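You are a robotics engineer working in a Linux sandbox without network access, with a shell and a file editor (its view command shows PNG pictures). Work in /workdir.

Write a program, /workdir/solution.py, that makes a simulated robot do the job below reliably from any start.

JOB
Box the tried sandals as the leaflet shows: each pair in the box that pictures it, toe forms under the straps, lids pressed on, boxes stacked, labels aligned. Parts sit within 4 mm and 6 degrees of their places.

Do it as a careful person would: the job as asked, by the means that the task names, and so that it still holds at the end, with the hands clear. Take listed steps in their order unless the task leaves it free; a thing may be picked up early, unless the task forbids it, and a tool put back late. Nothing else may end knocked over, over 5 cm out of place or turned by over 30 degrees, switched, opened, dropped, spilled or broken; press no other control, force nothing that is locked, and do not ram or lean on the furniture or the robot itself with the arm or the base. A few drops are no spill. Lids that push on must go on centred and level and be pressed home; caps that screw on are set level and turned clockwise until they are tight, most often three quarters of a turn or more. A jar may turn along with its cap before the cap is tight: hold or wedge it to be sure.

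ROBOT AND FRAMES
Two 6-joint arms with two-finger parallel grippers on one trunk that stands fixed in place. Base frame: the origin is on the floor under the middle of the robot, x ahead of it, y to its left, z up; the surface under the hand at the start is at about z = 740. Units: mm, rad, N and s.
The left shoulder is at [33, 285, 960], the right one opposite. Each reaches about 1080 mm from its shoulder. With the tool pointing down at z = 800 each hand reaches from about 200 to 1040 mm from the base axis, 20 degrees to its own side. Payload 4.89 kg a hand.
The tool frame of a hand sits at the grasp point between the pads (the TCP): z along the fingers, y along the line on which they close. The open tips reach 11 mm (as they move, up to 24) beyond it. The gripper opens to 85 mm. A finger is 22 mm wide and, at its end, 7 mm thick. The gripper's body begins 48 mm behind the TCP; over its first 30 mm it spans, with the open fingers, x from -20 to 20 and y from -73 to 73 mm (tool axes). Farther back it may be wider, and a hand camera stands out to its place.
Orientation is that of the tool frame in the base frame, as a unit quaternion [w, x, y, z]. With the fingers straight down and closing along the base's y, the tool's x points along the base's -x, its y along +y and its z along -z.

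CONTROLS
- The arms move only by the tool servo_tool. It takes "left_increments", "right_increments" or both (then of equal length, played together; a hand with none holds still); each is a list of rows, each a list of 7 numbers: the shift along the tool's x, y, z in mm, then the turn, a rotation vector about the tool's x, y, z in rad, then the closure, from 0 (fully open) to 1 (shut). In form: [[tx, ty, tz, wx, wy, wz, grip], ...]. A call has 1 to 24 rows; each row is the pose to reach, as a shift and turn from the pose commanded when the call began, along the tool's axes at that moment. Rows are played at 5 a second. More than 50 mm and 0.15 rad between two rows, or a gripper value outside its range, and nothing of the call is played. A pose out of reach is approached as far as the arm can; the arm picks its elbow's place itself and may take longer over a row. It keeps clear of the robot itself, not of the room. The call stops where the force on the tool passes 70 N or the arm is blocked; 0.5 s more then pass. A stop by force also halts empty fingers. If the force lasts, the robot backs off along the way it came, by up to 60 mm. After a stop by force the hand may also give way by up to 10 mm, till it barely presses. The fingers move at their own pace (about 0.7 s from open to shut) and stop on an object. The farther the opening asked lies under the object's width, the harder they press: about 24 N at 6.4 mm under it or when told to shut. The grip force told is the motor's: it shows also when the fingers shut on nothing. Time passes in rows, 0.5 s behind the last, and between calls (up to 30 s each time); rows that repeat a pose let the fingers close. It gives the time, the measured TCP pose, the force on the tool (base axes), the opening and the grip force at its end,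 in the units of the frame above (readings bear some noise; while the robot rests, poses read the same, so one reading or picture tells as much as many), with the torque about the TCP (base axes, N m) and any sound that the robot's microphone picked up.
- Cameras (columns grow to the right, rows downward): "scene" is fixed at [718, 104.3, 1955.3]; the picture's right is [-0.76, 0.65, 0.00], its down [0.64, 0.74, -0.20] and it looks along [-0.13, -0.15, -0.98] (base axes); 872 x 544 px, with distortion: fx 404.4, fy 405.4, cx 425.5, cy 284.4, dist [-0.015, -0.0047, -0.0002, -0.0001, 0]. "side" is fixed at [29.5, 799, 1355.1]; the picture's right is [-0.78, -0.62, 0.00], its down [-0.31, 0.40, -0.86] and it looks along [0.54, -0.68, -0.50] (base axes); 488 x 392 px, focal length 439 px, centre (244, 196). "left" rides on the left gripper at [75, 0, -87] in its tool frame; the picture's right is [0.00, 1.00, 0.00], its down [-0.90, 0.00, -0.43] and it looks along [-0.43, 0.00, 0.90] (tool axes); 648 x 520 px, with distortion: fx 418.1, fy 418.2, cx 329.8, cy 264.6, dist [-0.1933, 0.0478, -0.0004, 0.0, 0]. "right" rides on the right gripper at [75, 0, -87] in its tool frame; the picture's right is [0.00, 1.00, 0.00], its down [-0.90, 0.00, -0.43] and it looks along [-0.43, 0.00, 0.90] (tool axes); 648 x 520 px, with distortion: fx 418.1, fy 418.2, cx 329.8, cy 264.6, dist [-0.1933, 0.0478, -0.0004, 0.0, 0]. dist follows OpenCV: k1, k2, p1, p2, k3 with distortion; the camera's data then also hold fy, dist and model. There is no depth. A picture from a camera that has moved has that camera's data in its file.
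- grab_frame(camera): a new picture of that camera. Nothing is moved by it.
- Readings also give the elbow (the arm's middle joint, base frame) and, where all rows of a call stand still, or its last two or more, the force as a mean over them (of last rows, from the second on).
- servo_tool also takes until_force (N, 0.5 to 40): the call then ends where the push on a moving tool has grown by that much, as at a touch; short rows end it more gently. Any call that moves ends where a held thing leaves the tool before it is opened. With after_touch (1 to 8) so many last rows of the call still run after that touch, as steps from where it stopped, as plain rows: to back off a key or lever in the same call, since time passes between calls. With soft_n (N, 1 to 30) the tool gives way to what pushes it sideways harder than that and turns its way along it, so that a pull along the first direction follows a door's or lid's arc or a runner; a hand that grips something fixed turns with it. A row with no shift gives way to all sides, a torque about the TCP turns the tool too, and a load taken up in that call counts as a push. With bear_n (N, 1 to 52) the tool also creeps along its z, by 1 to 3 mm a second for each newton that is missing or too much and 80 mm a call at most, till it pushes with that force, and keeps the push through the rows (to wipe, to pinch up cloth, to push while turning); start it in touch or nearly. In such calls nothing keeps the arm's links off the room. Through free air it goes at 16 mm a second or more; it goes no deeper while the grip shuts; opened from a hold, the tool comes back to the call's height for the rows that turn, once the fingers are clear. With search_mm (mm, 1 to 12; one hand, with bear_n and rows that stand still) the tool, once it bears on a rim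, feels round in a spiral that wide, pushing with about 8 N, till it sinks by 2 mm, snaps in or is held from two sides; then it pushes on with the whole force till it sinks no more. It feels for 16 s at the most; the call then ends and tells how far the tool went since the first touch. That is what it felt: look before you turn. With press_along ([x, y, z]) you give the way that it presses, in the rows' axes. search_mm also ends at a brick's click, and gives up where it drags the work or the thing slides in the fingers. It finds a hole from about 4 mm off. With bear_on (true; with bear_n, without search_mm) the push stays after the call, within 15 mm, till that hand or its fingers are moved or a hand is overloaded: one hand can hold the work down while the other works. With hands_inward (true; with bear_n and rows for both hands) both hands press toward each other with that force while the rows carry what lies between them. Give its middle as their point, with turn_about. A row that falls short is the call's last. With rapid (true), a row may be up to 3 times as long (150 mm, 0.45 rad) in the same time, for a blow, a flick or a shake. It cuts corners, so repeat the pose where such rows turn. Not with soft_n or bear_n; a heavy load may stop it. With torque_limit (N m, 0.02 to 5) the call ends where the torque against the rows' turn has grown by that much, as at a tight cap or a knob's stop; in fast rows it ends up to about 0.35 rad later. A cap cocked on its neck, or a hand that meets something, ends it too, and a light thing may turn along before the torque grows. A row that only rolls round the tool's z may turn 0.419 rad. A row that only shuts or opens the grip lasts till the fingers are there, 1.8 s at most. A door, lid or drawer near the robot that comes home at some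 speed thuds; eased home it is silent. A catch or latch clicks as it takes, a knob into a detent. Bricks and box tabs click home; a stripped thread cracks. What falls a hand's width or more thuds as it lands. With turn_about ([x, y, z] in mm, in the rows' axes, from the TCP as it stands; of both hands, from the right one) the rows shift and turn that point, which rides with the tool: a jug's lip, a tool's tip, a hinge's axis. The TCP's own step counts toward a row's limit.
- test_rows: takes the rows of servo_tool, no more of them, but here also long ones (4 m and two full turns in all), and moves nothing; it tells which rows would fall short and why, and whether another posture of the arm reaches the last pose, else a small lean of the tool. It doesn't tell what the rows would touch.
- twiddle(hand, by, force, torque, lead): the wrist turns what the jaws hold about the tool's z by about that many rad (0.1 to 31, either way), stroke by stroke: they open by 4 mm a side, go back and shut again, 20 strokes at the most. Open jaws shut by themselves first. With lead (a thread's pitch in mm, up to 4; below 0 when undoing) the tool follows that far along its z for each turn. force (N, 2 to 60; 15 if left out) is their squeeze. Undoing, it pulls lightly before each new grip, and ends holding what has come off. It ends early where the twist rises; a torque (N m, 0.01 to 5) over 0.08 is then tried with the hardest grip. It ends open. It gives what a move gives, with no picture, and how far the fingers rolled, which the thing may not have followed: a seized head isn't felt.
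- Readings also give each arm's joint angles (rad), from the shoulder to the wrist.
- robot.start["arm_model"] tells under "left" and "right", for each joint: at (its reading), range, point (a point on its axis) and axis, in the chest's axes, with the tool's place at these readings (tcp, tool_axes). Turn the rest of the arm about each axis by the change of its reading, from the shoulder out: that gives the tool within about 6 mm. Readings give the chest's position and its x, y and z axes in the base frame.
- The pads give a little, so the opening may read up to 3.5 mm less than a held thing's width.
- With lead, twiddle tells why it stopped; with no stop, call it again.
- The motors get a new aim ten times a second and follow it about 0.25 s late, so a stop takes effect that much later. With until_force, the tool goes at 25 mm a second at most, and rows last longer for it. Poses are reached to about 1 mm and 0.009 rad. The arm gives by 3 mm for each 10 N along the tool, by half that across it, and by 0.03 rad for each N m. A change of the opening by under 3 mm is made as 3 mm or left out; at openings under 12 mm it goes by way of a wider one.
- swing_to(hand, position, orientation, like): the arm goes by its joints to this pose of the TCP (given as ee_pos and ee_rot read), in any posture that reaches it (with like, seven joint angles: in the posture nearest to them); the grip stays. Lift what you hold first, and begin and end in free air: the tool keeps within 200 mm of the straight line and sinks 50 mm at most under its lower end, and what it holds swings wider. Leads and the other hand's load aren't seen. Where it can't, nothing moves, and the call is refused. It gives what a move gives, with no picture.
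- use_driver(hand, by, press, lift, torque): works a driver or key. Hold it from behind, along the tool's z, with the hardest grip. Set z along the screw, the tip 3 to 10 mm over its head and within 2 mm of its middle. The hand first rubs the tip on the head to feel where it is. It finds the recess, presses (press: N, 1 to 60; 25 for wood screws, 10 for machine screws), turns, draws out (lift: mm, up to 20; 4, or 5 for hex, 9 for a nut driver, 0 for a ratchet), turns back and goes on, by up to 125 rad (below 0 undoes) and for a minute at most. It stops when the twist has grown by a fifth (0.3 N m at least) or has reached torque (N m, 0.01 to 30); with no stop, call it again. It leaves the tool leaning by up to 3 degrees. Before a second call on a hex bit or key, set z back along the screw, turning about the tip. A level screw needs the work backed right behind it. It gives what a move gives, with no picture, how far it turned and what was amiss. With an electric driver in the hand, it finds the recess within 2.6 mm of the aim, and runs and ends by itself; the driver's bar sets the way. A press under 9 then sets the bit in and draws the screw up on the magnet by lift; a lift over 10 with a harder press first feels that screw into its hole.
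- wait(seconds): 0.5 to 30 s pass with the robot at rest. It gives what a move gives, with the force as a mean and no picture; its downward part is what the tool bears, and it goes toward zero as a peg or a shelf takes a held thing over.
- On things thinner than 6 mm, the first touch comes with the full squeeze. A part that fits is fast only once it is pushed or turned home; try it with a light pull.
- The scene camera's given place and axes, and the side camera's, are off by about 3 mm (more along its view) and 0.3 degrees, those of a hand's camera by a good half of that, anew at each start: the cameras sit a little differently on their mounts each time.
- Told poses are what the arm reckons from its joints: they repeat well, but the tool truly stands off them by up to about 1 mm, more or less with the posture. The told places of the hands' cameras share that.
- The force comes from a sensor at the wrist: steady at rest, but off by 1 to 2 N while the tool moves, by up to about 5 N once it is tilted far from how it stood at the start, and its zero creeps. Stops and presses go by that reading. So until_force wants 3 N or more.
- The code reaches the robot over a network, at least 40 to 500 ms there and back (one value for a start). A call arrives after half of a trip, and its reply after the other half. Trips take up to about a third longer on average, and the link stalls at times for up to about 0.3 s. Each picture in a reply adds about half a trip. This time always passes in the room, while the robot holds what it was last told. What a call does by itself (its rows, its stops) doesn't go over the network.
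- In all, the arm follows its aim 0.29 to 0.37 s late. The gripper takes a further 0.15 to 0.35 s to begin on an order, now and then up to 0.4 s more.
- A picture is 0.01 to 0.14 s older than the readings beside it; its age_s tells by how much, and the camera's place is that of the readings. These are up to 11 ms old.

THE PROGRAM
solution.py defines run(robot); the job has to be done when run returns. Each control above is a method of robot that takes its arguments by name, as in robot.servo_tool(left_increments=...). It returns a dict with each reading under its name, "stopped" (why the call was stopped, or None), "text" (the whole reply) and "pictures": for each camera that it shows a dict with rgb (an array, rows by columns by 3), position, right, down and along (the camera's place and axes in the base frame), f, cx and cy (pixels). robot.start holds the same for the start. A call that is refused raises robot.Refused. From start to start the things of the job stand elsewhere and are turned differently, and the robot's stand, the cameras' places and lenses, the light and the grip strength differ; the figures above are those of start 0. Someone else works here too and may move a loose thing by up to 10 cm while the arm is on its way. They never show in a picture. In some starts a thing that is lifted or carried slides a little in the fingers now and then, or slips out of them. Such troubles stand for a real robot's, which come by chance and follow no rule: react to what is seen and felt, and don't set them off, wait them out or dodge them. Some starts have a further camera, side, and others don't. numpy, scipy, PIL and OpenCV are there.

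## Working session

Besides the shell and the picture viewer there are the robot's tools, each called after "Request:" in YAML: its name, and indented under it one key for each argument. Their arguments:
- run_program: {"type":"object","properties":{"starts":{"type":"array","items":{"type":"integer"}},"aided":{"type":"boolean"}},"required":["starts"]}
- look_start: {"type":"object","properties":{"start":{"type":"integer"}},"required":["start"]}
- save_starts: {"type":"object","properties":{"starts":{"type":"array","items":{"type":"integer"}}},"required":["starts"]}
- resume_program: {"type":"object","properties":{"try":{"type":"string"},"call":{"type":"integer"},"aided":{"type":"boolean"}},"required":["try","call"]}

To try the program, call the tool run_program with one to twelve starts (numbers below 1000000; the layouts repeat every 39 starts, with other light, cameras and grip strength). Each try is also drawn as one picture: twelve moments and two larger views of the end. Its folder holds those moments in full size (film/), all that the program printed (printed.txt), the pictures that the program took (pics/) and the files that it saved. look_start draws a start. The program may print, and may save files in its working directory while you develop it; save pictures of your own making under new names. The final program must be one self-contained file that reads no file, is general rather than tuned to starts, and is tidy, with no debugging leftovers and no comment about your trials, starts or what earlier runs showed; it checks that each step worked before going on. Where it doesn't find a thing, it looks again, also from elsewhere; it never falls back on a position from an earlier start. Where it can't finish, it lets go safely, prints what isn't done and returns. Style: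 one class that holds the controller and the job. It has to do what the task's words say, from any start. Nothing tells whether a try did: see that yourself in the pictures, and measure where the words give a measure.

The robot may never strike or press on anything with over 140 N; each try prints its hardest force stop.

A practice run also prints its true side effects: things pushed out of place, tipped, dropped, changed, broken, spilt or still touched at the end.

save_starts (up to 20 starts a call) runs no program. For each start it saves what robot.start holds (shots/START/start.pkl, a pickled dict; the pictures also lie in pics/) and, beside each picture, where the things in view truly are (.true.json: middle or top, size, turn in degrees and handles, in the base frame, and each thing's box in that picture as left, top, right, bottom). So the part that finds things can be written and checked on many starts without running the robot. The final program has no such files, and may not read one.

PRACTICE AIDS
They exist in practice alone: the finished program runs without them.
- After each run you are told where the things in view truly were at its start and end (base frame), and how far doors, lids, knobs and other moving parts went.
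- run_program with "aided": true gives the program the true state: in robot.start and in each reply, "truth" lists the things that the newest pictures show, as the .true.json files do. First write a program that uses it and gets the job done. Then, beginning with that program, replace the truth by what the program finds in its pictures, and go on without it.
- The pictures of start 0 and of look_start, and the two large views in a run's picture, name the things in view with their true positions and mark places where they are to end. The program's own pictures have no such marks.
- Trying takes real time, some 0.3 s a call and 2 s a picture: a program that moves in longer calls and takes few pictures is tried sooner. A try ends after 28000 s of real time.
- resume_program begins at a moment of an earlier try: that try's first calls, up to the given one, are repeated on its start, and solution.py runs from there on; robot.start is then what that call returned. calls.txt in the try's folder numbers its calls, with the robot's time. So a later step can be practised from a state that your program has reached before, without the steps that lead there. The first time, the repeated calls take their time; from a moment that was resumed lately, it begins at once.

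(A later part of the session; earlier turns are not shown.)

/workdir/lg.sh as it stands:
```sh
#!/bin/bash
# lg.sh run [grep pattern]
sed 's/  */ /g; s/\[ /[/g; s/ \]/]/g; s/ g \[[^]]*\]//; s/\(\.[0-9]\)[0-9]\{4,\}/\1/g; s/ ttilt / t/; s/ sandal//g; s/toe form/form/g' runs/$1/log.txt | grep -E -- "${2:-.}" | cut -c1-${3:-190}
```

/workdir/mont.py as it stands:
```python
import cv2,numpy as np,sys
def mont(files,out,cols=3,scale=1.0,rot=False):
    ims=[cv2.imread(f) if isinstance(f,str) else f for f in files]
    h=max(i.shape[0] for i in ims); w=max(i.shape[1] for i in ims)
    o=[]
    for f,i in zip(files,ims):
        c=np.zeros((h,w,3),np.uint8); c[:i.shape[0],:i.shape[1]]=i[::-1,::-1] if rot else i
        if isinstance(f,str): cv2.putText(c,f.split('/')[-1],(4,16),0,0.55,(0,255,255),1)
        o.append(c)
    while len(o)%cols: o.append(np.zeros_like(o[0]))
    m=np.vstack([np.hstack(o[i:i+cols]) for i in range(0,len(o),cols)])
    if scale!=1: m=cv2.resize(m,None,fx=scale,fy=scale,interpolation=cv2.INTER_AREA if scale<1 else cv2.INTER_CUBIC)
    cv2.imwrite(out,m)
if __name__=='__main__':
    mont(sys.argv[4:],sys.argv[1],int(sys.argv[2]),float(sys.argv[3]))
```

Request:
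run_program:
  starts: [45,57,51,52,58,60,61,62,63,65,67,68]
  aided: true

```text
start 45: the program ran to its end; ended at 1202 s after 470 calls; force stops 0; side effects: none; picture: runs/065_start45/film.png
truly, at the start (base frame, mm): coral slide sandal middle [339.0, -417.0, 775.0], turned -3.0 degrees; toe form middle [567.0, 420.0, 758.0], turned 140.0 degrees; coral slide sandal middle [387.0, 271.0, 775.0], turned 177.0 degrees; toe form middle [539.0, -433.0, 758.0], turned 52.0 degrees; lagoon sandal box middle [390.0, -113.0, 797.0], turned -90.0 degrees; teal cross-strap sandal middle [326.0, 424.0, 774.0], turned 1.0 degrees; toe form middle [679.0, 445.0, 756.0], turned -159.0 degrees; teal cross-strap sandal middle [387.0, -280.0, 774.0], turned 3.0 degrees; toe form middle [645.0, -392.0, 758.0], turned 104.0 degrees; navy box lid middle [662.0, 167.0, 763.0], turned -180.0 degrees; navy box lid middle [662.0, -177.0, 763.0], turned -180.0 degrees; coral sandal box middle [390.0, 103.0, 797.0], turned -90.0 degrees; number three cube middle [654.0, -534.0, 754.0], turned -92.0 degrees; number nine cube middle [592.0, -534.0, 754.0], turned -89.0 degrees; returns board middle [490.0, -5.0, 744.0], turned -90.0 degrees; number one cube middle [530.0, -534.0, 754.0], turned -88.0 degrees
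truly, at the end (base frame, mm): coral slide sandal middle [390.0, 146.0, 779.0], turned 1.0 degrees; toe form middle [414.0, 146.0, 774.0], turned -179.0 degrees; coral slide sandal middle [389.0, 60.0, 779.0], turned 179.0 degrees; toe form middle [412.0, 148.0, 872.0], turned 179.0 degrees; lagoon sandal box middle [390.0, 103.0, 895.0], turned -89.0 degrees; teal cross-strap sandal middle [390.0, 147.0, 876.0], turned 0.0 degrees; toe form middle [367.0, 63.0, 774.0], turned 179.0 degrees; toe form middle [368.0, 61.0, 872.0], turned 1.0 degrees; navy box lid middle [391.0, 103.0, 833.0], turned -90.0 degrees; navy box lid middle [390.0, 103.0, 931.0], turned -90.0 degrees; number one cube middle [530.0, -534.0, 754.0], turned -88.0 degrees; number nine cube middle [530.0, -596.0, 754.0], turned -94.0 degrees; number two cube middle [530.0, -658.0, 754.0], turned -85.0 degrees; number nine cube middle [530.0, -720.0, 754.0], turned -90.0 degrees; number nine cube middle [592.0, -534.0, 754.0], turned -89.0 degrees; number two cube middle [592.0, -596.0, 754.0], turned -98.0 degrees
calls 470 pictures 132 time 1202 cpu 53

start 57: the program ran to its end; ended at 1086 s after 456 calls; force stops 0; side effects: none; picture: runs/065_start57/film.png
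truly, at the start (base frame, mm): coral slide sandal middle [413.0, -390.0, 775.0], turned -3.0 degrees; toe form middle [586.0, 411.0, 758.0], turned 80.0 degrees; coral slide sandal middle [437.0, 270.0, 775.0], turned 177.0 degrees; toe form middle [635.0, -395.0, 758.0], turned 174.0 degrees; lagoon sandal box middle [440.0, -113.0, 797.0], turned -90.0 degrees; teal cross-strap sandal middle [413.0, 380.0, 774.0], turned -177.0 degrees; toe form middle [776.0, 404.0, 758.0], turned 149.0 degrees; teal cross-strap sandal middle [437.0, -280.0, 774.0], turned 3.0 degrees; toe form middle [808.0, -430.0, 758.0], turned 46.0 degrees; navy box lid middle [712.0, 167.0, 763.0], turned 180.0 degrees; navy box lid middle [712.0, -177.0, 763.0], turned 180.0 degrees; number one cube middle [580.0, -534.0, 754.0], turned -88.0 degrees; number nine cube middle [642.0, -534.0, 754.0], turned -89.0 degrees; coral sandal box middle [440.0, 103.0, 797.0], turned -90.0 degrees; number three cube middle [704.0, -534.0, 754.0], turned -92.0 degrees; returns board middle [540.0, -5.0, 744.0], turned -90.0 degrees
truly, at the end (base frame, mm): coral slide sandal middle [440.0, 147.0, 779.0], turned 0.0 degrees; toe form middle [466.0, 148.0, 872.0], turned 0.0 degrees; lagoon sandal box middle [440.0, 103.0, 895.0], turned -90.0 degrees; teal cross-strap sandal middle [440.0, 147.0, 876.0], turned 0.0 degrees; toe form middle [417.0, 62.0, 774.0], turned 1.0 degrees; teal cross-strap sandal middle [442.0, 62.0, 876.0], turned -179.0 degrees; toe form middle [418.0, 63.0, 872.0], turned 2.0 degrees; navy box lid middle [441.0, 103.0, 833.0], turned -90.0 degrees; navy box lid middle [440.0, 103.0, 931.0], turned -90.0 degrees; number one cube middle [580.0, -534.0, 754.0], turned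 -88.0 degrees; number nine cube middle [580.0, -596.0, 754.0], turned -94.0 degrees; number two cube middle [580.0, -658.0, 754.0], turned -85.0 degrees; number nine cube middle [580.0, -720.0, 754.0], turned -90.0 degrees
   EXC in pick c49 v22: the coral left sandal has moved
calls 456 pictures 129 time 1086 cpu 52

start 51: the program ran to its end; ended at 1092 s after 447 calls; force stops 0; side effects: none; picture: runs/065_start51/film.png
truly, at the start (base frame, mm): coral slide sandal middle [363.0, -390.0, 775.0], turned -3.0 degrees; toe form middle [576.0, 404.0, 758.0], turned 50.0 degrees; coral slide sandal middle [387.0, 270.0, 775.0], turned 177.0 degrees; toe form middle [530.0, -394.0, 758.0], turned 99.0 degrees; lagoon sandal box middle [390.0, -113.0, 797.0], turned -90.0 degrees; teal cross-strap sandal middle [363.0, 380.0, 774.0], turned -177.0 degrees; toe form middle [765.0, 385.0, 755.0], turned -88.0 degrees; teal cross-strap sandal middle [387.0, -280.0, 774.0], turned 3.0 degrees; toe form middle [722.0, -420.0, 758.0], turned 136.0 degrees; navy box lid middle [662.0, 167.0, 763.0], turned 180.0 degrees; navy box lid middle [662.0, -177.0, 763.0], turned 180.0 degrees; coral sandal box middle [390.0, 103.0, 797.0], turned -90.0 degrees; returns board middle [490.0, -5.0, 744.0], turned -90.0 degrees; number nine cube middle [592.0, -534.0, 754.0], turned -89.0 degrees; number one cube middle [530.0, -534.0, 754.0], turned -88.0 degrees; number three cube middle [654.0, -534.0, 754.0], turned -92.0 degrees
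truly, at the end (base frame, mm): coral slide sandal middle [390.0, 145.0, 779.0], turned 1.0 degrees; toe form middle [414.0, 146.0, 774.0], turned -179.0 degrees; coral slide sandal middle [389.0, 59.0, 779.0], turned 180.0 degrees; toe form middle [411.0, 147.0, 872.0], turned -179.0 degrees; lagoon sandal box middle [390.0, 103.0, 895.0], turned -90.0 degrees; teal cross-strap sandal middle [389.0, 147.0, 876.0], turned 0.0 degrees; toe form middle [365.0, 62.0, 774.0], turned 180.0 degrees; toe form middle [365.0, 62.0, 872.0], turned 1.0 degrees; navy box lid middle [390.0, 103.0, 833.0], turned -89.0 degrees; navy box lid middle [390.0, 103.0, 931.0], turned -89.0 degrees; number one cube middle [530.0, -534.0, 754.0], turned -88.0 degrees; number nine cube middle [530.0, -596.0, 754.0], turned -94.0 degrees; number two cube middle [530.0, -658.0, 754.0], turned -85.0 degrees; number nine cube middle [530.0, -720.0, 754.0], turned -90.0 degrees; number nine cube middle [592.0, -534.0, 754.0], turned -89.0 degrees; number two cube middle [592.0, -596.0, 754.0], turned -98.0 degrees
calls 447 pictures 127 time 1092 cpu 51

start 52: the program ran to its end; ended at 1150 s after 466 calls; force stops 0; side effects: none; picture: runs/065_start52/film.png
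truly, at the start (base frame, mm): coral slide sandal middle [413.0, -340.0, 775.0], turned -3.0 degrees; toe form middle [610.0, 435.0, 758.0], turned -47.0 degrees; coral slide sandal middle [437.0, 320.0, 775.0], turned 177.0 degrees; toe form middle [598.0, -393.0, 758.0], turned 22.0 degrees; lagoon sandal box middle [440.0, -63.0, 797.0], turned -90.0 degrees; teal cross-strap sandal middle [413.0, 430.0, 774.0], turned -177.0 degrees; toe form middle [754.0, 447.0, 758.0], turned -177.0 degrees; teal cross-strap sandal middle [437.0, -230.0, 774.0], turned 3.0 degrees; toe form middle [782.0, -380.0, 758.0], turned -5.0 degrees; navy box lid middle [712.0, 217.0, 763.0], turned 180.0 degrees; navy box lid middle [712.0, -127.0, 763.0], turned 180.0 degrees; coral sandal box middle [440.0, 153.0, 797.0], turned -90.0 degrees; boxing leaflet middle [926.0, 112.0, 873.0], turned -90.0 degrees; returns board middle [540.0, 45.0, 744.0], turned -90.0 degrees; number one cube middle [580.0, -484.0, 754.0], turned -88.0 degrees; number nine cube middle [642.0, -484.0, 754.0], turned -89.0 degrees
truly, at the end (base frame, mm): coral slide sandal middle [438.0, 196.0, 779.0], turned 0.0 degrees; toe form middle [463.0, 197.0, 774.0], turned 0.0 degrees; coral slide sandal middle [439.0, 109.0, 779.0], turned 179.0 degrees; toe form middle [462.0, 199.0, 872.0], turned -178.0 degrees; lagoon sandal box middle [440.0, 153.0, 895.0], turned -89.0 degrees; teal cross-strap sandal middle [439.0, 197.0, 876.0], turned 1.0 degrees; toe form middle [415.0, 113.0, 774.0], turned 2.0 degrees; toe form middle [415.0, 112.0, 872.0], turned 1.0 degrees; navy box lid middle [440.0, 153.0, 833.0], turned -90.0 degrees; navy box lid middle [440.0, 153.0, 931.0], turned -89.0 degrees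; number nine cube middle [580.0, -546.0, 754.0], turned -94.0 degrees; number two cube middle [580.0, -608.0, 754.0], turned -85.0 degrees; number one cube middle [580.0, -484.0, 754.0], turned -88.0 degrees; number nine cube middle [580.0, -670.0, 754.0], turned -90.0 degrees
   EXC in set_down c145 v49: stopped in row 11 (left hand): the held thing left the tool; the commanded pose is now the measured one
calls 466 pictures 127 time 1150 cpu 52

start 58: the program ran to its end; ended at 769 s after 338 calls; force stops 0; side effects: none; picture: runs/065_start58/film.png
truly, at the start (base frame, mm): coral slide sandal middle [382.0, -512.0, 774.0], turned 129.0 degrees; toe form middle [546.0, 345.0, 758.0], turned -104.0 degrees; coral slide sandal middle [387.0, 221.0, 775.0], turned 177.0 degrees; toe form middle [542.0, -498.0, 758.0], turned -132.0 degrees; lagoon sandal box middle [390.0, -163.0, 797.0], turned -90.0 degrees; teal cross-strap sandal middle [340.0, 362.0, 774.0], turned -180.0 degrees; toe form middle [690.0, 394.0, 756.0], turned 20.0 degrees; teal cross-strap sandal middle [387.0, -330.0, 774.0], turned 3.0 degrees; toe form middle [690.0, -445.0, 758.0], turned -174.0 degrees; navy box lid middle [662.0, 117.0, 763.0], turned -180.0 degrees; navy box lid middle [662.0, -227.0, 763.0], turned -180.0 degrees; coral sandal box middle [390.0, 53.0, 797.0], turned -90.0 degrees; boxing leaflet middle [875.0, -33.0, 873.0], turned -91.0 degrees; number one cube middle [530.0, -584.0, 754.0], turned -88.0 degrees; number nine cube middle [592.0, -584.0, 754.0], turned -89.0 degrees; returns board middle [490.0, -55.0, 744.0], turned -90.0 degrees
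truly, at the end (base frame, mm): coral slide sandal middle [390.0, 97.0, 779.0], turned 0.0 degrees; toe form middle [415.0, 98.0, 774.0], turned 2.0 degrees; coral slide sandal middle [390.0, 9.0, 779.0], turned 179.0 degrees; toe form middle [542.0, -499.0, 757.0], turned -133.0 degrees; lagoon sandal box middle [391.0, 53.0, 895.0], turned -90.0 degrees; teal cross-strap sandal middle [340.0, 362.0, 774.0], turned -180.0 degrees; toe form middle [366.0, 11.0, 774.0], turned 1.0 degrees; teal cross-strap sandal middle [338.0, -406.0, 774.0], turned 2.0 degrees; toe form middle [690.0, -445.0, 758.0], turned -174.0 degrees; navy box lid middle [391.0, 53.0, 833.0], turned -90.0 degrees; navy box lid middle [662.0, -227.0, 763.0], turned -180.0 degrees; number one cube middle [530.0, -584.0, 754.0], turned -88.0 degrees; number nine cube middle [530.0, -646.0, 754.0], turned -94.0 degrees; number two cube middle [530.0, -708.0, 754.0], turned -85.0 degrees; number nine cube middle [592.0, -584.0, 754.0], turned -89.0 degrees; number two cube middle [592.0, -646.0, 754.0], turned -98.0 degrees
   EXC in pick c272 v82: something is in the way to the teal left sandal
   EXC in pick c281 v85: something is in the way to the teal left sandal
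   EXC in pick c290 v88: something is in the way to the teal left sandal
   EXC in pick c299 v91: something is in the way to the teal left sandal
   EXC in pick c308 v94: something is in the way to the teal left sandal
   EXC in pick c317 v97: something is in the way to the teal left sandal
   EXC in pick c326 v100: something is in the way to the teal left sandal
   EXC in pick c335 v103: something is in the way to the teal left sandal
   EXC in install c336 v103: the teal left sandal could not be put in its place
Stopped: the teal left sandal could not be put in its place. Not done: boxing the teal pair, the teal pair's toe forms, the second lid, squaring up the stack.
calls 338 pictures 103 time 768 cpu 38

start 60: the program ran to its end; ended at 1136 s after 477 calls; force stops 0; side effects: none; picture: runs/065_start60/film.png
truly, at the start (base frame, mm): coral slide sandal middle [513.0, -390.0, 775.0], turned -3.0 degrees; toe form middle [741.0, 420.0, 758.0], turned 58.0 degrees; coral slide sandal middle [537.0, 270.0, 775.0], turned 177.0 degrees; toe form middle [708.0, -431.0, 758.0], turned 96.0 degrees; lagoon sandal box middle [540.0, -113.0, 797.0], turned -90.0 degrees; teal cross-strap sandal middle [513.0, 380.0, 774.0], turned -177.0 degrees; toe form middle [870.0, 373.0, 758.0], turned 6.0 degrees; teal cross-strap sandal middle [537.0, -280.0, 774.0], turned 3.0 degrees; toe form middle [798.0, -435.0, 758.0], turned 22.0 degrees; navy box lid middle [812.0, 167.0, 763.0], turned 180.0 degrees; navy box lid middle [812.0, -177.0, 763.0], turned 180.0 degrees; coral sandal box middle [540.0, 103.0, 797.0], turned -90.0 degrees; returns board middle [640.0, -5.0, 744.0], turned -90.0 degrees; number one cube middle [680.0, -534.0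, 754.0], turned -88.0 degrees; number nine cube middle [742.0, -534.0, 754.0], turned -89.0 degrees; number nine cube middle [680.0, -596.0, 754.0], turned -94.0 degrees
truly, at the end (base frame, mm): coral slide sandal middle [538.0, 146.0, 779.0], turned 0.0 degrees; toe form middle [563.0, 147.0, 774.0], turned -179.0 degrees; coral slide sandal middle [539.0, 59.0, 779.0], turned 180.0 degrees; toe form middle [563.0, 149.0, 873.0], turned -179.0 degrees; lagoon sandal box middle [540.0, 104.0, 896.0], turned -89.0 degrees; teal cross-strap sandal middle [539.0, 149.0, 877.0], turned 0.0 degrees; toe form middle [514.0, 63.0, 774.0], turned 0.0 degrees; toe form middle [515.0, 63.0, 873.0], turned 2.0 degrees; navy box lid middle [539.0, 103.0, 834.0], turned -89.0 degrees; navy box lid middle [540.0, 104.0, 932.0], turned -89.0 degrees
   EXC in set_down c339 v108: stopped in row 17 (right hand): the held thing left the tool; the commanded pose is now the measured one
calls 477 pictures 139 time 1136 cpu 54

start 61: the program ran to its end; ended at 1146 s after 482 calls; force stops 0; side effects: none; picture: runs/065_start61/film.png
truly, at the start (base frame, mm): coral slide sandal middle [363.0, -290.0, 775.0], turned -3.0 degrees; toe form middle [578.0, 516.0, 758.0], turned 95.0 degrees; coral slide sandal middle [387.0, 370.0, 775.0], turned 177.0 degrees; toe form middle [570.0, -345.0, 758.0], turned 64.0 degrees; lagoon sandal box middle [390.0, -13.0, 797.0], turned -90.0 degrees; teal cross-strap sandal middle [363.0, 480.0, 774.0], turned -177.0 degrees; toe form middle [737.0, 518.0, 758.0], turned 126.0 degrees; teal cross-strap sandal middle [387.0, -180.0, 774.0], turned 3.0 degrees; toe form middle [752.0, -304.0, 758.0], turned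 -67.0 degrees; navy box lid middle [662.0, 267.0, 763.0], turned 180.0 degrees; navy box lid middle [662.0, -77.0, 763.0], turned 180.0 degrees; coral sandal box middle [390.0, 203.0, 797.0], turned -90.0 degrees; returns board middle [490.0, 95.0, 744.0], turned -90.0 degrees; boxing leaflet middle [875.0, 95.0, 873.0], turned -90.0 degrees; number one cube middle [530.0, -434.0, 754.0], turned -88.0 degrees; number nine cube middle [592.0, -434.0, 754.0], turned -89.0 degrees
truly, at the end (base frame, mm): coral slide sandal middle [390.0, 246.0, 779.0], turned 1.0 degrees; toe form middle [414.0, 248.0, 774.0], turned -178.0 degrees; coral slide sandal middle [389.0, 159.0, 779.0], turned 179.0 degrees; toe form middle [414.0, 248.0, 872.0], turned -179.0 degrees; lagoon sandal box middle [390.0, 204.0, 895.0], turned -89.0 degrees; teal cross-strap sandal middle [390.0, 246.0, 876.0], turned 1.0 degrees; toe form middle [366.0, 163.0, 774.0], turned 0.0 degrees; toe form middle [365.0, 163.0, 872.0], turned -180.0 degrees; navy box lid middle [390.0, 204.0, 833.0], turned -90.0 degrees; navy box lid middle [390.0, 204.0, 931.0], turned -89.0 degrees; number two cube middle [530.0, -558.0, 754.0], turned -85.0 degrees; number nine cube middle [530.0, -620.0, 754.0], turned -90.0 degrees; number nine cube middle [530.0, -496.0, 754.0], turned -94.0 degrees; number one cube middle [530.0, -434.0, 754.0], turned -88.0 degrees; number one cube middle [592.0, -558.0, 754.0], turned -95.0 degrees; number seven cube middle [592.0, -620.0, 754.0], turned -93.0 degrees
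   EXC in load_offset c51 v22: the coral left sandal is not in the fingers
calls 482 pictures 140 time 1146 cpu 54

start 62: the program ran to its end; ended at 1168 s after 447 calls; force stops 0; side effects: none; picture: runs/065_start62/film.png
truly, at the start (base frame, mm): coral slide sandal middle [502.0, -412.0, 774.0], turned 56.0 degrees; toe form middle [666.0, 419.0, 758.0], turned 0.0 degrees; coral slide sandal middle [466.0, 304.0, 775.0], turned -180.0 degrees; toe form middle [656.0, -407.0, 756.0], turned -65.0 degrees; lagoon sandal box middle [490.0, -63.0, 797.0], turned -90.0 degrees; teal cross-strap sandal middle [478.0, 465.0, 774.0], turned -20.0 degrees; toe form middle [812.0, 457.0, 758.0], turned 154.0 degrees; teal cross-strap sandal middle [429.0, -218.0, 774.0], turned -174.0 degrees; toe form middle [871.0, -359.0, 755.0], turned 172.0 degrees; navy box lid middle [762.0, 217.0, 763.0], turned -180.0 degrees; navy box lid middle [762.0, -127.0, 763.0], turned -180.0 degrees; number nine cube middle [692.0, -484.0, 754.0], turned -89.0 degrees; number three cube middle [754.0, -484.0, 754.0], turned -92.0 degrees; coral sandal box middle [490.0, 153.0, 797.0], turned -90.0 degrees; number one cube middle [630.0, -484.0, 754.0], turned -88.0 degrees; number two cube middle [692.0, -546.0, 754.0], turned -98.0 degrees
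truly, at the end (base frame, mm): coral slide sandal middle [490.0, 196.0, 779.0], turned 0.0 degrees; toe form middle [514.0, 198.0, 774.0], turned 1.0 degrees; coral slide sandal middle [489.0, 109.0, 779.0], turned 179.0 degrees; toe form middle [514.0, 196.0, 872.0], turned 0.0 degrees; lagoon sandal box middle [490.0, 152.0, 895.0], turned -89.0 degrees; teal cross-strap sandal middle [490.0, 195.0, 876.0], turned 1.0 degrees; toe form middle [466.0, 113.0, 774.0], turned -1.0 degrees; teal cross-strap sandal middle [490.0, 108.0, 876.0], turned -180.0 degrees; toe form middle [465.0, 110.0, 872.0], turned -179.0 degrees; navy box lid middle [490.0, 153.0, 833.0], turned -90.0 degrees; navy box lid middle [490.0, 152.0, 931.0], turned -89.0 degrees; number nine cube middle [630.0, -546.0, 754.0], turned -94.0 degrees; number two cube middle [630.0, -608.0, 754.0], turned -85.0 degrees
   EXC in pick c350 v102: the toe form has moved
calls 447 pictures 124 time 1168 cpu 51

start 63: the program ran to its end; ended at 1200 s after 453 calls; force stops 0; side effects: none; picture: runs/065_start63/film.png
truly, at the start (base frame, mm): coral slide sandal middle [390.0, -453.0, 774.0], turned -44.0 degrees; toe form middle [587.0, 443.0, 756.0], turned 164.0 degrees; coral slide sandal middle [437.0, 271.0, 775.0], turned 177.0 degrees; toe form middle [605.0, -454.0, 756.0], turned 69.0 degrees; lagoon sandal box middle [440.0, -113.0, 797.0], turned -90.0 degrees; teal cross-strap sandal middle [413.0, 380.0, 774.0], turned -177.0 degrees; toe form middle [701.0, 384.0, 758.0], turned -42.0 degrees; teal cross-strap sandal middle [458.0, -270.0, 774.0], turned 174.0 degrees; toe form middle [820.0, -389.0, 756.0], turned -176.0 degrees; navy box lid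 middle [712.0, 167.0, 763.0], turned -180.0 degrees; navy box lid middle [712.0, -177.0, 763.0], turned -180.0 degrees; coral sandal box middle [440.0, 103.0, 797.0], turned -90.0 degrees; number nine cube middle [642.0, -534.0, 754.0], turned -89.0 degrees; number three cube middle [704.0, -534.0, 754.0], turned -92.0 degrees; number one cube middle [580.0, -534.0, 754.0], turned -88.0 degrees; returns board middle [540.0, -5.0, 744.0], turned -90.0 degrees
truly, at the end (base frame, mm): coral slide sandal middle [440.0, 147.0, 779.0], turned 0.0 degrees; toe form middle [464.0, 146.0, 774.0], turned -180.0 degrees; coral slide sandal middle [440.0, 60.0, 779.0], turned -180.0 degrees; lagoon sandal box middle [440.0, 104.0, 895.0], turned -90.0 degrees; teal cross-strap sandal middle [440.0, 149.0, 876.0], turned -1.0 degrees; toe form middle [416.0, 62.0, 774.0], turned 179.0 degrees; toe form middle [416.0, 64.0, 872.0], turned 178.0 degrees; navy box lid middle [440.0, 103.0, 833.0], turned -90.0 degrees; navy box lid middle [440.0, 104.0, 931.0], turned -90.0 degrees; number one cube middle [580.0, -534.0, 754.0], turned -88.0 degrees; number nine cube middle [580.0, -596.0, 754.0], turned -94.0 degrees; number two cube middle [580.0, -658.0, 754.0], turned -85.0 degrees; number nine cube middle [580.0, -720.0, 754.0], turned -90.0 degrees
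calls 453 pictures 126 time 1200 cpu 52

start 65: the program ran to its end; ended at 441 s after 206 calls; force stops 0; side effects: none; picture: runs/065_start65/film.png
truly, at the start (base frame, mm): coral slide sandal middle [463.0, -290.0, 775.0], turned -3.0 degrees; toe form middle [621.0, 512.0, 758.0], turned 79.0 degrees; coral slide sandal middle [487.0, 370.0, 775.0], turned 177.0 degrees; toe form middle [661.0, -338.0, 758.0], turned 50.0 degrees; lagoon sandal box middle [490.0, -13.0, 797.0], turned -90.0 degrees; teal cross-strap sandal middle [463.0, 480.0, 774.0], turned -177.0 degrees; toe form middle [740.0, 484.0, 758.0], turned 100.0 degrees; teal cross-strap sandal middle [487.0, -180.0, 774.0], turned 3.0 degrees; toe form middle [824.0, -303.0, 758.0], turned 79.0 degrees; navy box lid middle [762.0, 267.0, 763.0], turned 180.0 degrees; navy box lid middle [762.0, -77.0, 763.0], turned 180.0 degrees; coral sandal box middle [490.0, 203.0, 797.0], turned -90.0 degrees; number one cube middle [630.0, -434.0, 754.0], turned -88.0 degrees; returns board middle [590.0, 95.0, 744.0], turned -90.0 degrees; number nine cube middle [692.0, -434.0, 754.0], turned -89.0 degrees
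truly, at the end (base frame, mm): coral slide sandal middle [489.0, 245.0, 779.0], turned 1.0 degrees; toe form middle [513.0, 248.0, 774.0], turned -179.0 degrees; coral slide sandal middle [489.0, 160.0, 779.0], turned 180.0 degrees; toe form middle [661.0, -338.0, 758.0], turned 50.0 degrees; lagoon sandal box middle [490.0, -13.0, 797.0], turned -90.0 degrees; teal cross-strap sandal middle [463.0, 480.0, 774.0], turned -177.0 degrees; toe form middle [712.0, 472.0, 758.0], turned 98.0 degrees; teal cross-strap sandal middle [487.0, -180.0, 774.0], turned 3.0 degrees; toe form middle [824.0, -303.0, 758.0], turned 79.0 degrees; navy box lid middle [762.0, 267.0, 763.0], turned 180.0 degrees; navy box lid middle [762.0, -77.0, 763.0], turned 180.0 degrees; number two cube middle [630.0, -558.0, 754.0], turned -85.0 degrees; number nine cube middle [630.0, -620.0, 754.0], turned -90.0 degrees; number nine cube middle [630.0, -496.0, 754.0], turned -94.0 degrees
   EXC in pick c138 v48: the toe form has moved
   EXC in pick c149 v52: something is in the way to the toe form
   EXC in pick c158 v55: something is in the way to the toe form
   EXC in pick c167 v58: something is in the way to the toe form
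   EXC in pick c176 v61: something is in the way to the toe form
   EXC in pick c185 v64: something is in the way to the toe form
   EXC in pick c194 v67: something is in the way to the toe form
   EXC in pick c203 v70: something is in the way to the toe form
   EXC in install c204 v70: the toe form could not be put in its place
Stopped: the toe form could not be put in its place. Not done: its toe forms, the first lid, stacking the boxes, boxing the teal pair, the teal pair's toe forms, the second lid, squaring up the stack.
calls 206 pictures 70 time 441 cpu 27

start 67: the program ran to its end; ended at 1175 s after 458 calls; force stops 0; side effects: none; picture: runs/065_start67/film.png
truly, at the start (base frame, mm): coral slide sandal middle [513.0, -439.0, 775.0], turned -3.0 degrees; toe form middle [716.0, 351.0, 758.0], turned -69.0 degrees; coral slide sandal middle [537.0, 221.0, 775.0], turned 177.0 degrees; toe form middle [735.0, -445.0, 758.0], turned 174.0 degrees; lagoon sandal box middle [540.0, -163.0, 797.0], turned -90.0 degrees; teal cross-strap sandal middle [486.0, 372.0, 774.0], turned -172.0 degrees; toe form middle [842.0, 375.0, 758.0], turned -115.0 degrees; teal cross-strap sandal middle [537.0, -330.0, 774.0], turned 3.0 degrees; toe form middle [907.0, -504.0, 756.0], turned 37.0 degrees; navy box lid middle [812.0, 117.0, 763.0], turned -180.0 degrees; navy box lid middle [812.0, -227.0, 763.0], turned -180.0 degrees; coral sandal box middle [540.0, 53.0, 797.0], turned -90.0 degrees; returns board middle [640.0, -55.0, 744.0], turned -90.0 degrees; number one cube middle [680.0, -584.0, 754.0], turned -88.0 degrees; number nine cube middle [742.0, -584.0, 754.0], turned -89.0 degrees; number nine cube middle [680.0, -646.0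, 754.0], turned -94.0 degrees
truly, at the end (base frame, mm): coral slide sandal middle [540.0, 97.0, 779.0], turned 0.0 degrees; toe form middle [564.0, 97.0, 774.0], turned 1.0 degrees; toe form middle [565.0, 99.0, 872.0], turned -2.0 degrees; lagoon sandal box middle [542.0, 53.0, 895.0], turned -90.0 degrees; teal cross-strap sandal middle [541.0, 99.0, 876.0], turned -1.0 degrees; toe form middle [516.0, 12.0, 774.0], turned 179.0 degrees; teal cross-strap sandal middle [542.0, 10.0, 876.0], turned 179.0 degrees; toe form middle [518.0, 13.0, 872.0], turned 1.0 degrees; navy box lid middle [541.0, 53.0, 833.0], turned -90.0 degrees; navy box lid middle [542.0, 53.0, 931.0], turned -90.0 degrees
calls 458 pictures 128 time 1175 cpu 52

start 68: the program ran to its end; ended at 1171 s after 464 calls; force stops 0; side effects: none; picture: runs/065_start68/film.png
truly, at the start (base frame, mm): coral slide sandal middle [396.0, -442.0, 775.0], turned -35.0 degrees; toe form middle [676.0, 405.0, 758.0], turned -144.0 degrees; coral slide sandal middle [487.0, 271.0, 775.0], turned 177.0 degrees; toe form middle [631.0, -401.0, 758.0], turned 85.0 degrees; lagoon sandal box middle [490.0, -113.0, 797.0], turned -90.0 degrees; teal cross-strap sandal middle [463.0, 380.0, 774.0], turned -177.0 degrees; toe form middle [774.0, 445.0, 756.0], turned 162.0 degrees; teal cross-strap sandal middle [487.0, -280.0, 774.0], turned 3.0 degrees; toe form middle [835.0, -422.0, 758.0], turned -126.0 degrees; navy box lid middle [762.0, 167.0, 763.0], turned -180.0 degrees; navy box lid middle [762.0, -177.0, 763.0], turned -180.0 degrees; coral sandal box middle [490.0, 103.0, 797.0], turned -90.0 degrees; returns board middle [590.0, -5.0, 744.0], turned -90.0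 degrees; number one cube middle [630.0, -534.0, 754.0], turned -88.0 degrees; number nine cube middle [692.0, -534.0, 754.0], turned -89.0 degrees; number three cube middle [754.0, -534.0, 754.0], turned -92.0 degrees
truly, at the end (base frame, mm): coral slide sandal middle [490.0, 148.0, 779.0], turned 0.0 degrees; toe form middle [515.0, 148.0, 774.0], turned 1.0 degrees; toe form middle [514.0, 147.0, 872.0], turned -179.0 degrees; lagoon sandal box middle [489.0, 104.0, 895.0], turned -90.0 degrees; teal cross-strap sandal middle [490.0, 147.0, 876.0], turned 1.0 degrees; toe form middle [468.0, 64.0, 774.0], turned 2.0 degrees; teal cross-strap sandal middle [489.0, 62.0, 876.0], turned 180.0 degrees; toe form middle [465.0, 62.0, 872.0], turned -177.0 degrees; navy box lid middle [491.0, 104.0, 833.0], turned -90.0 degrees; navy box lid middle [489.0, 104.0, 931.0], turned -90.0 degrees; number one cube middle [630.0, -534.0, 754.0], turned -88.0 degrees; number nine cube middle [630.0, -596.0, 754.0], turned -94.0 degrees
calls 464 pictures 127 time 1171 cpu 52
```

```bash
cd /workdir; python acc.py 065_start{45,57,51,52,60,61,62,63,67,68} | sed 's/ lid[^ ]*//g; s/065_start//; s/\[.*\] -*[0-9.]* //'; ./lg.sh 065_start58 | grep -B9 -m2 "EXC" | grep -v "fit box" | cut -c1-210 | tail -8; ./lg.sh 065_start65 | grep -B8 -m2 "EXC" | tail -9 | cut -c1-210; python mont.py tmp/a.png 2 0.8 runs/065_start58/v080.png runs/065_start58/v082.png runs/065_start65/v050.png runs/065_start65/v052.png
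```

```text
45 box(-1,0,1) fL+(-1,-2,1) fL-(0,1,-1) fU+(-3,0,-1)/1.2 fU-(1,-1,1)/1.3 sL+(-1,0,1) sL-(-2,0,-1) sU+(-1,1,0)/1.3 sU-(1,-1,0)/1.6
57 box(-1,0,0) fL+(0,0,1) fL-(0,0,1) fU+(1,0,0)/2.1 fU-(1,1,2)/2.4 sL+(-1,1,0) sL-(0,-1,-1) sU+(-1,1,0)/1.0 sU-(1,2,1)/2.8
51 box(0,0,0) fL+(0,-2,1) fL-(-1,0,0) fU+(-3,-0,1)/3.0 fU-(-1,0,1)/1.0 sL+(0,-1,1) sL-(-1,-1,0) sU+(-1,1,0)/1.4 sU-(-1,-1,0)/1.4
52 box(0,0,1) fL+(-1,-0,0) fL-(-1,1,2) fU+(-2,2,2)/1.6 fU-(-1,0,1)/1.9 sL+(-2,0,0) sL-(-1,-1,-1) sU+(-1,1,1)/1.0 sU-(0,2,2)/2.1
60 box(0,1,1) fL+(-1,-0,1) fL-(-2,1,0) fU+(-1,2,1)/0.2 fU-(-1,1,2)/1.9 sL+(-2,0,0) sL-(-1,-1,0) sU+(-1,3,0)/2.0 sU-(0,1,1)/0.8
61 box(0,0,1) fL+(0,-0,2) fL-(0,0,0) fU+(0,-0,1)/1.2 fU-(-1,0,0)/1.9 sL+(0,-1,1) sL-(-1,-2,-1) sU+(0,-1,1)/1.2 sU-(0,0,0)/0.8
62 box(0,-1,1) fL+(0,0,1) fL-(0,1,-1) fU+(0,-2,0)/1.2 fU-(-1,-2,1)/1.7 sL+(0,0,0) sL-(-1,-1,-1) sU+(0,-1,1)/0.8 sU-(0,-2,0)/1.3
63 box(0,1,0) fL+(0,-2,0) fL-(0,0,-1) fU+(0,2,0)/0.5 fU-(0,2,-2)/1.3 sL+(0,1,0) sL-(0,0,0) sU+(0,3,-1)/2.0 sU-(0,0,-1)/1.0
67 box(1,0,0) fL+(-1,-0,1) fL-(-1,0,-1) fU+(0,2,-2)/1.8 fU-(1,1,1)/1.3 sL+(-1,1,0) sL-(-1,-1,-1) sU+(0,3,-1)/3.2 sU-(1,0,-1)/0.0
68 box(-2,0,0) fL+(0,-0,1) fL-(1,1,2) fU+(-1,-2,1)/1.8 fU-(-2,-1,3)/0.7 sL+(-1,1,0) sL-(0,0,-1) sU+(-1,0,1)/1.0 sU-(-2,1,0)/1.0
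 < find (left, [390.6 52.9 847. 0.1 0. -0.], v84)
 > square_up c277 t660 (left, box, [390.9 52.9 847. 0. 0. 0.], 3.5)
 > pick c277 t660 (left, teal left, [339.8 362.7 749. 179.8 0. 0.], v83, [339.8 362.7 749. 179.8 0. 0.])
 fit teal left [83, 85] -> [339.7 362.2 749.5 179.9 0.3 0.5] q 0.70 ERR [-0.4 0.5 -0.] -0.1 t0
 fit teal left [83, 85] -> [340. 362.2 749. 179.9 0. 0.] q 0.69 ERR [0. 0.2 -0.5] -0.1 t0
 fit teal left [83, 85] -> [340. 362.2 749. 179.9 0. 0.] q 0.69 ERR [0. 0.2 -0.5] -0.1 t0
 !short 281 left [309. 359.2 798.] [309.3 359.7 815.] [-0.1 0.3 -0.8]
 EXC in pick c281 v85: something is in the way to the teal left
 fit coral right [51] -> [487.9 159.8 753. 179.8 -0. -0.] q 0.65 ERR [-1.1 -0.2 -0.] -0.2 t0
 fit coral right [51] -> [487.9 159.8 753. 179.8 -0. -0.] q 0.65 ERR [-1.1 -0.2 -0.] -0.2 t0
 < find (left, [487.9 159.8 753. 179.8 -0. -0.], v51)
 > pick c145 t323 (left, form, [712.5 472.6 749. 97.8 0. 0.], v50, [712.5 472.6 749. 97.8 0. 0.])
 fit form [50, 52] -> [712.8 472.5 747.9 97.9 0.2 -1.1] q 1.00 ERR [0.6 0.5 -1.1] -0.1 t0
 fit form [50, 52] -> [712.3 472.3 749. 98.1 0. -0.] q 1.00 ERR [0.3 0.3 -0.] 0.1 t0
 fit form [50, 52] -> [712.3 472.3 749. 98.1 0. -0.] q 1.00 ERR [0.3 0.3 -0.] 0.1 t0
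 !stop 149 stopped in row 9 (left hand): the force on the tool changed by as much as was asked; the commanded pose now lies on the row's line, as far along as th ('l', [712.3, 472.7, 780.5],
 EXC in pick c149 v52: something is in the way to the form
```

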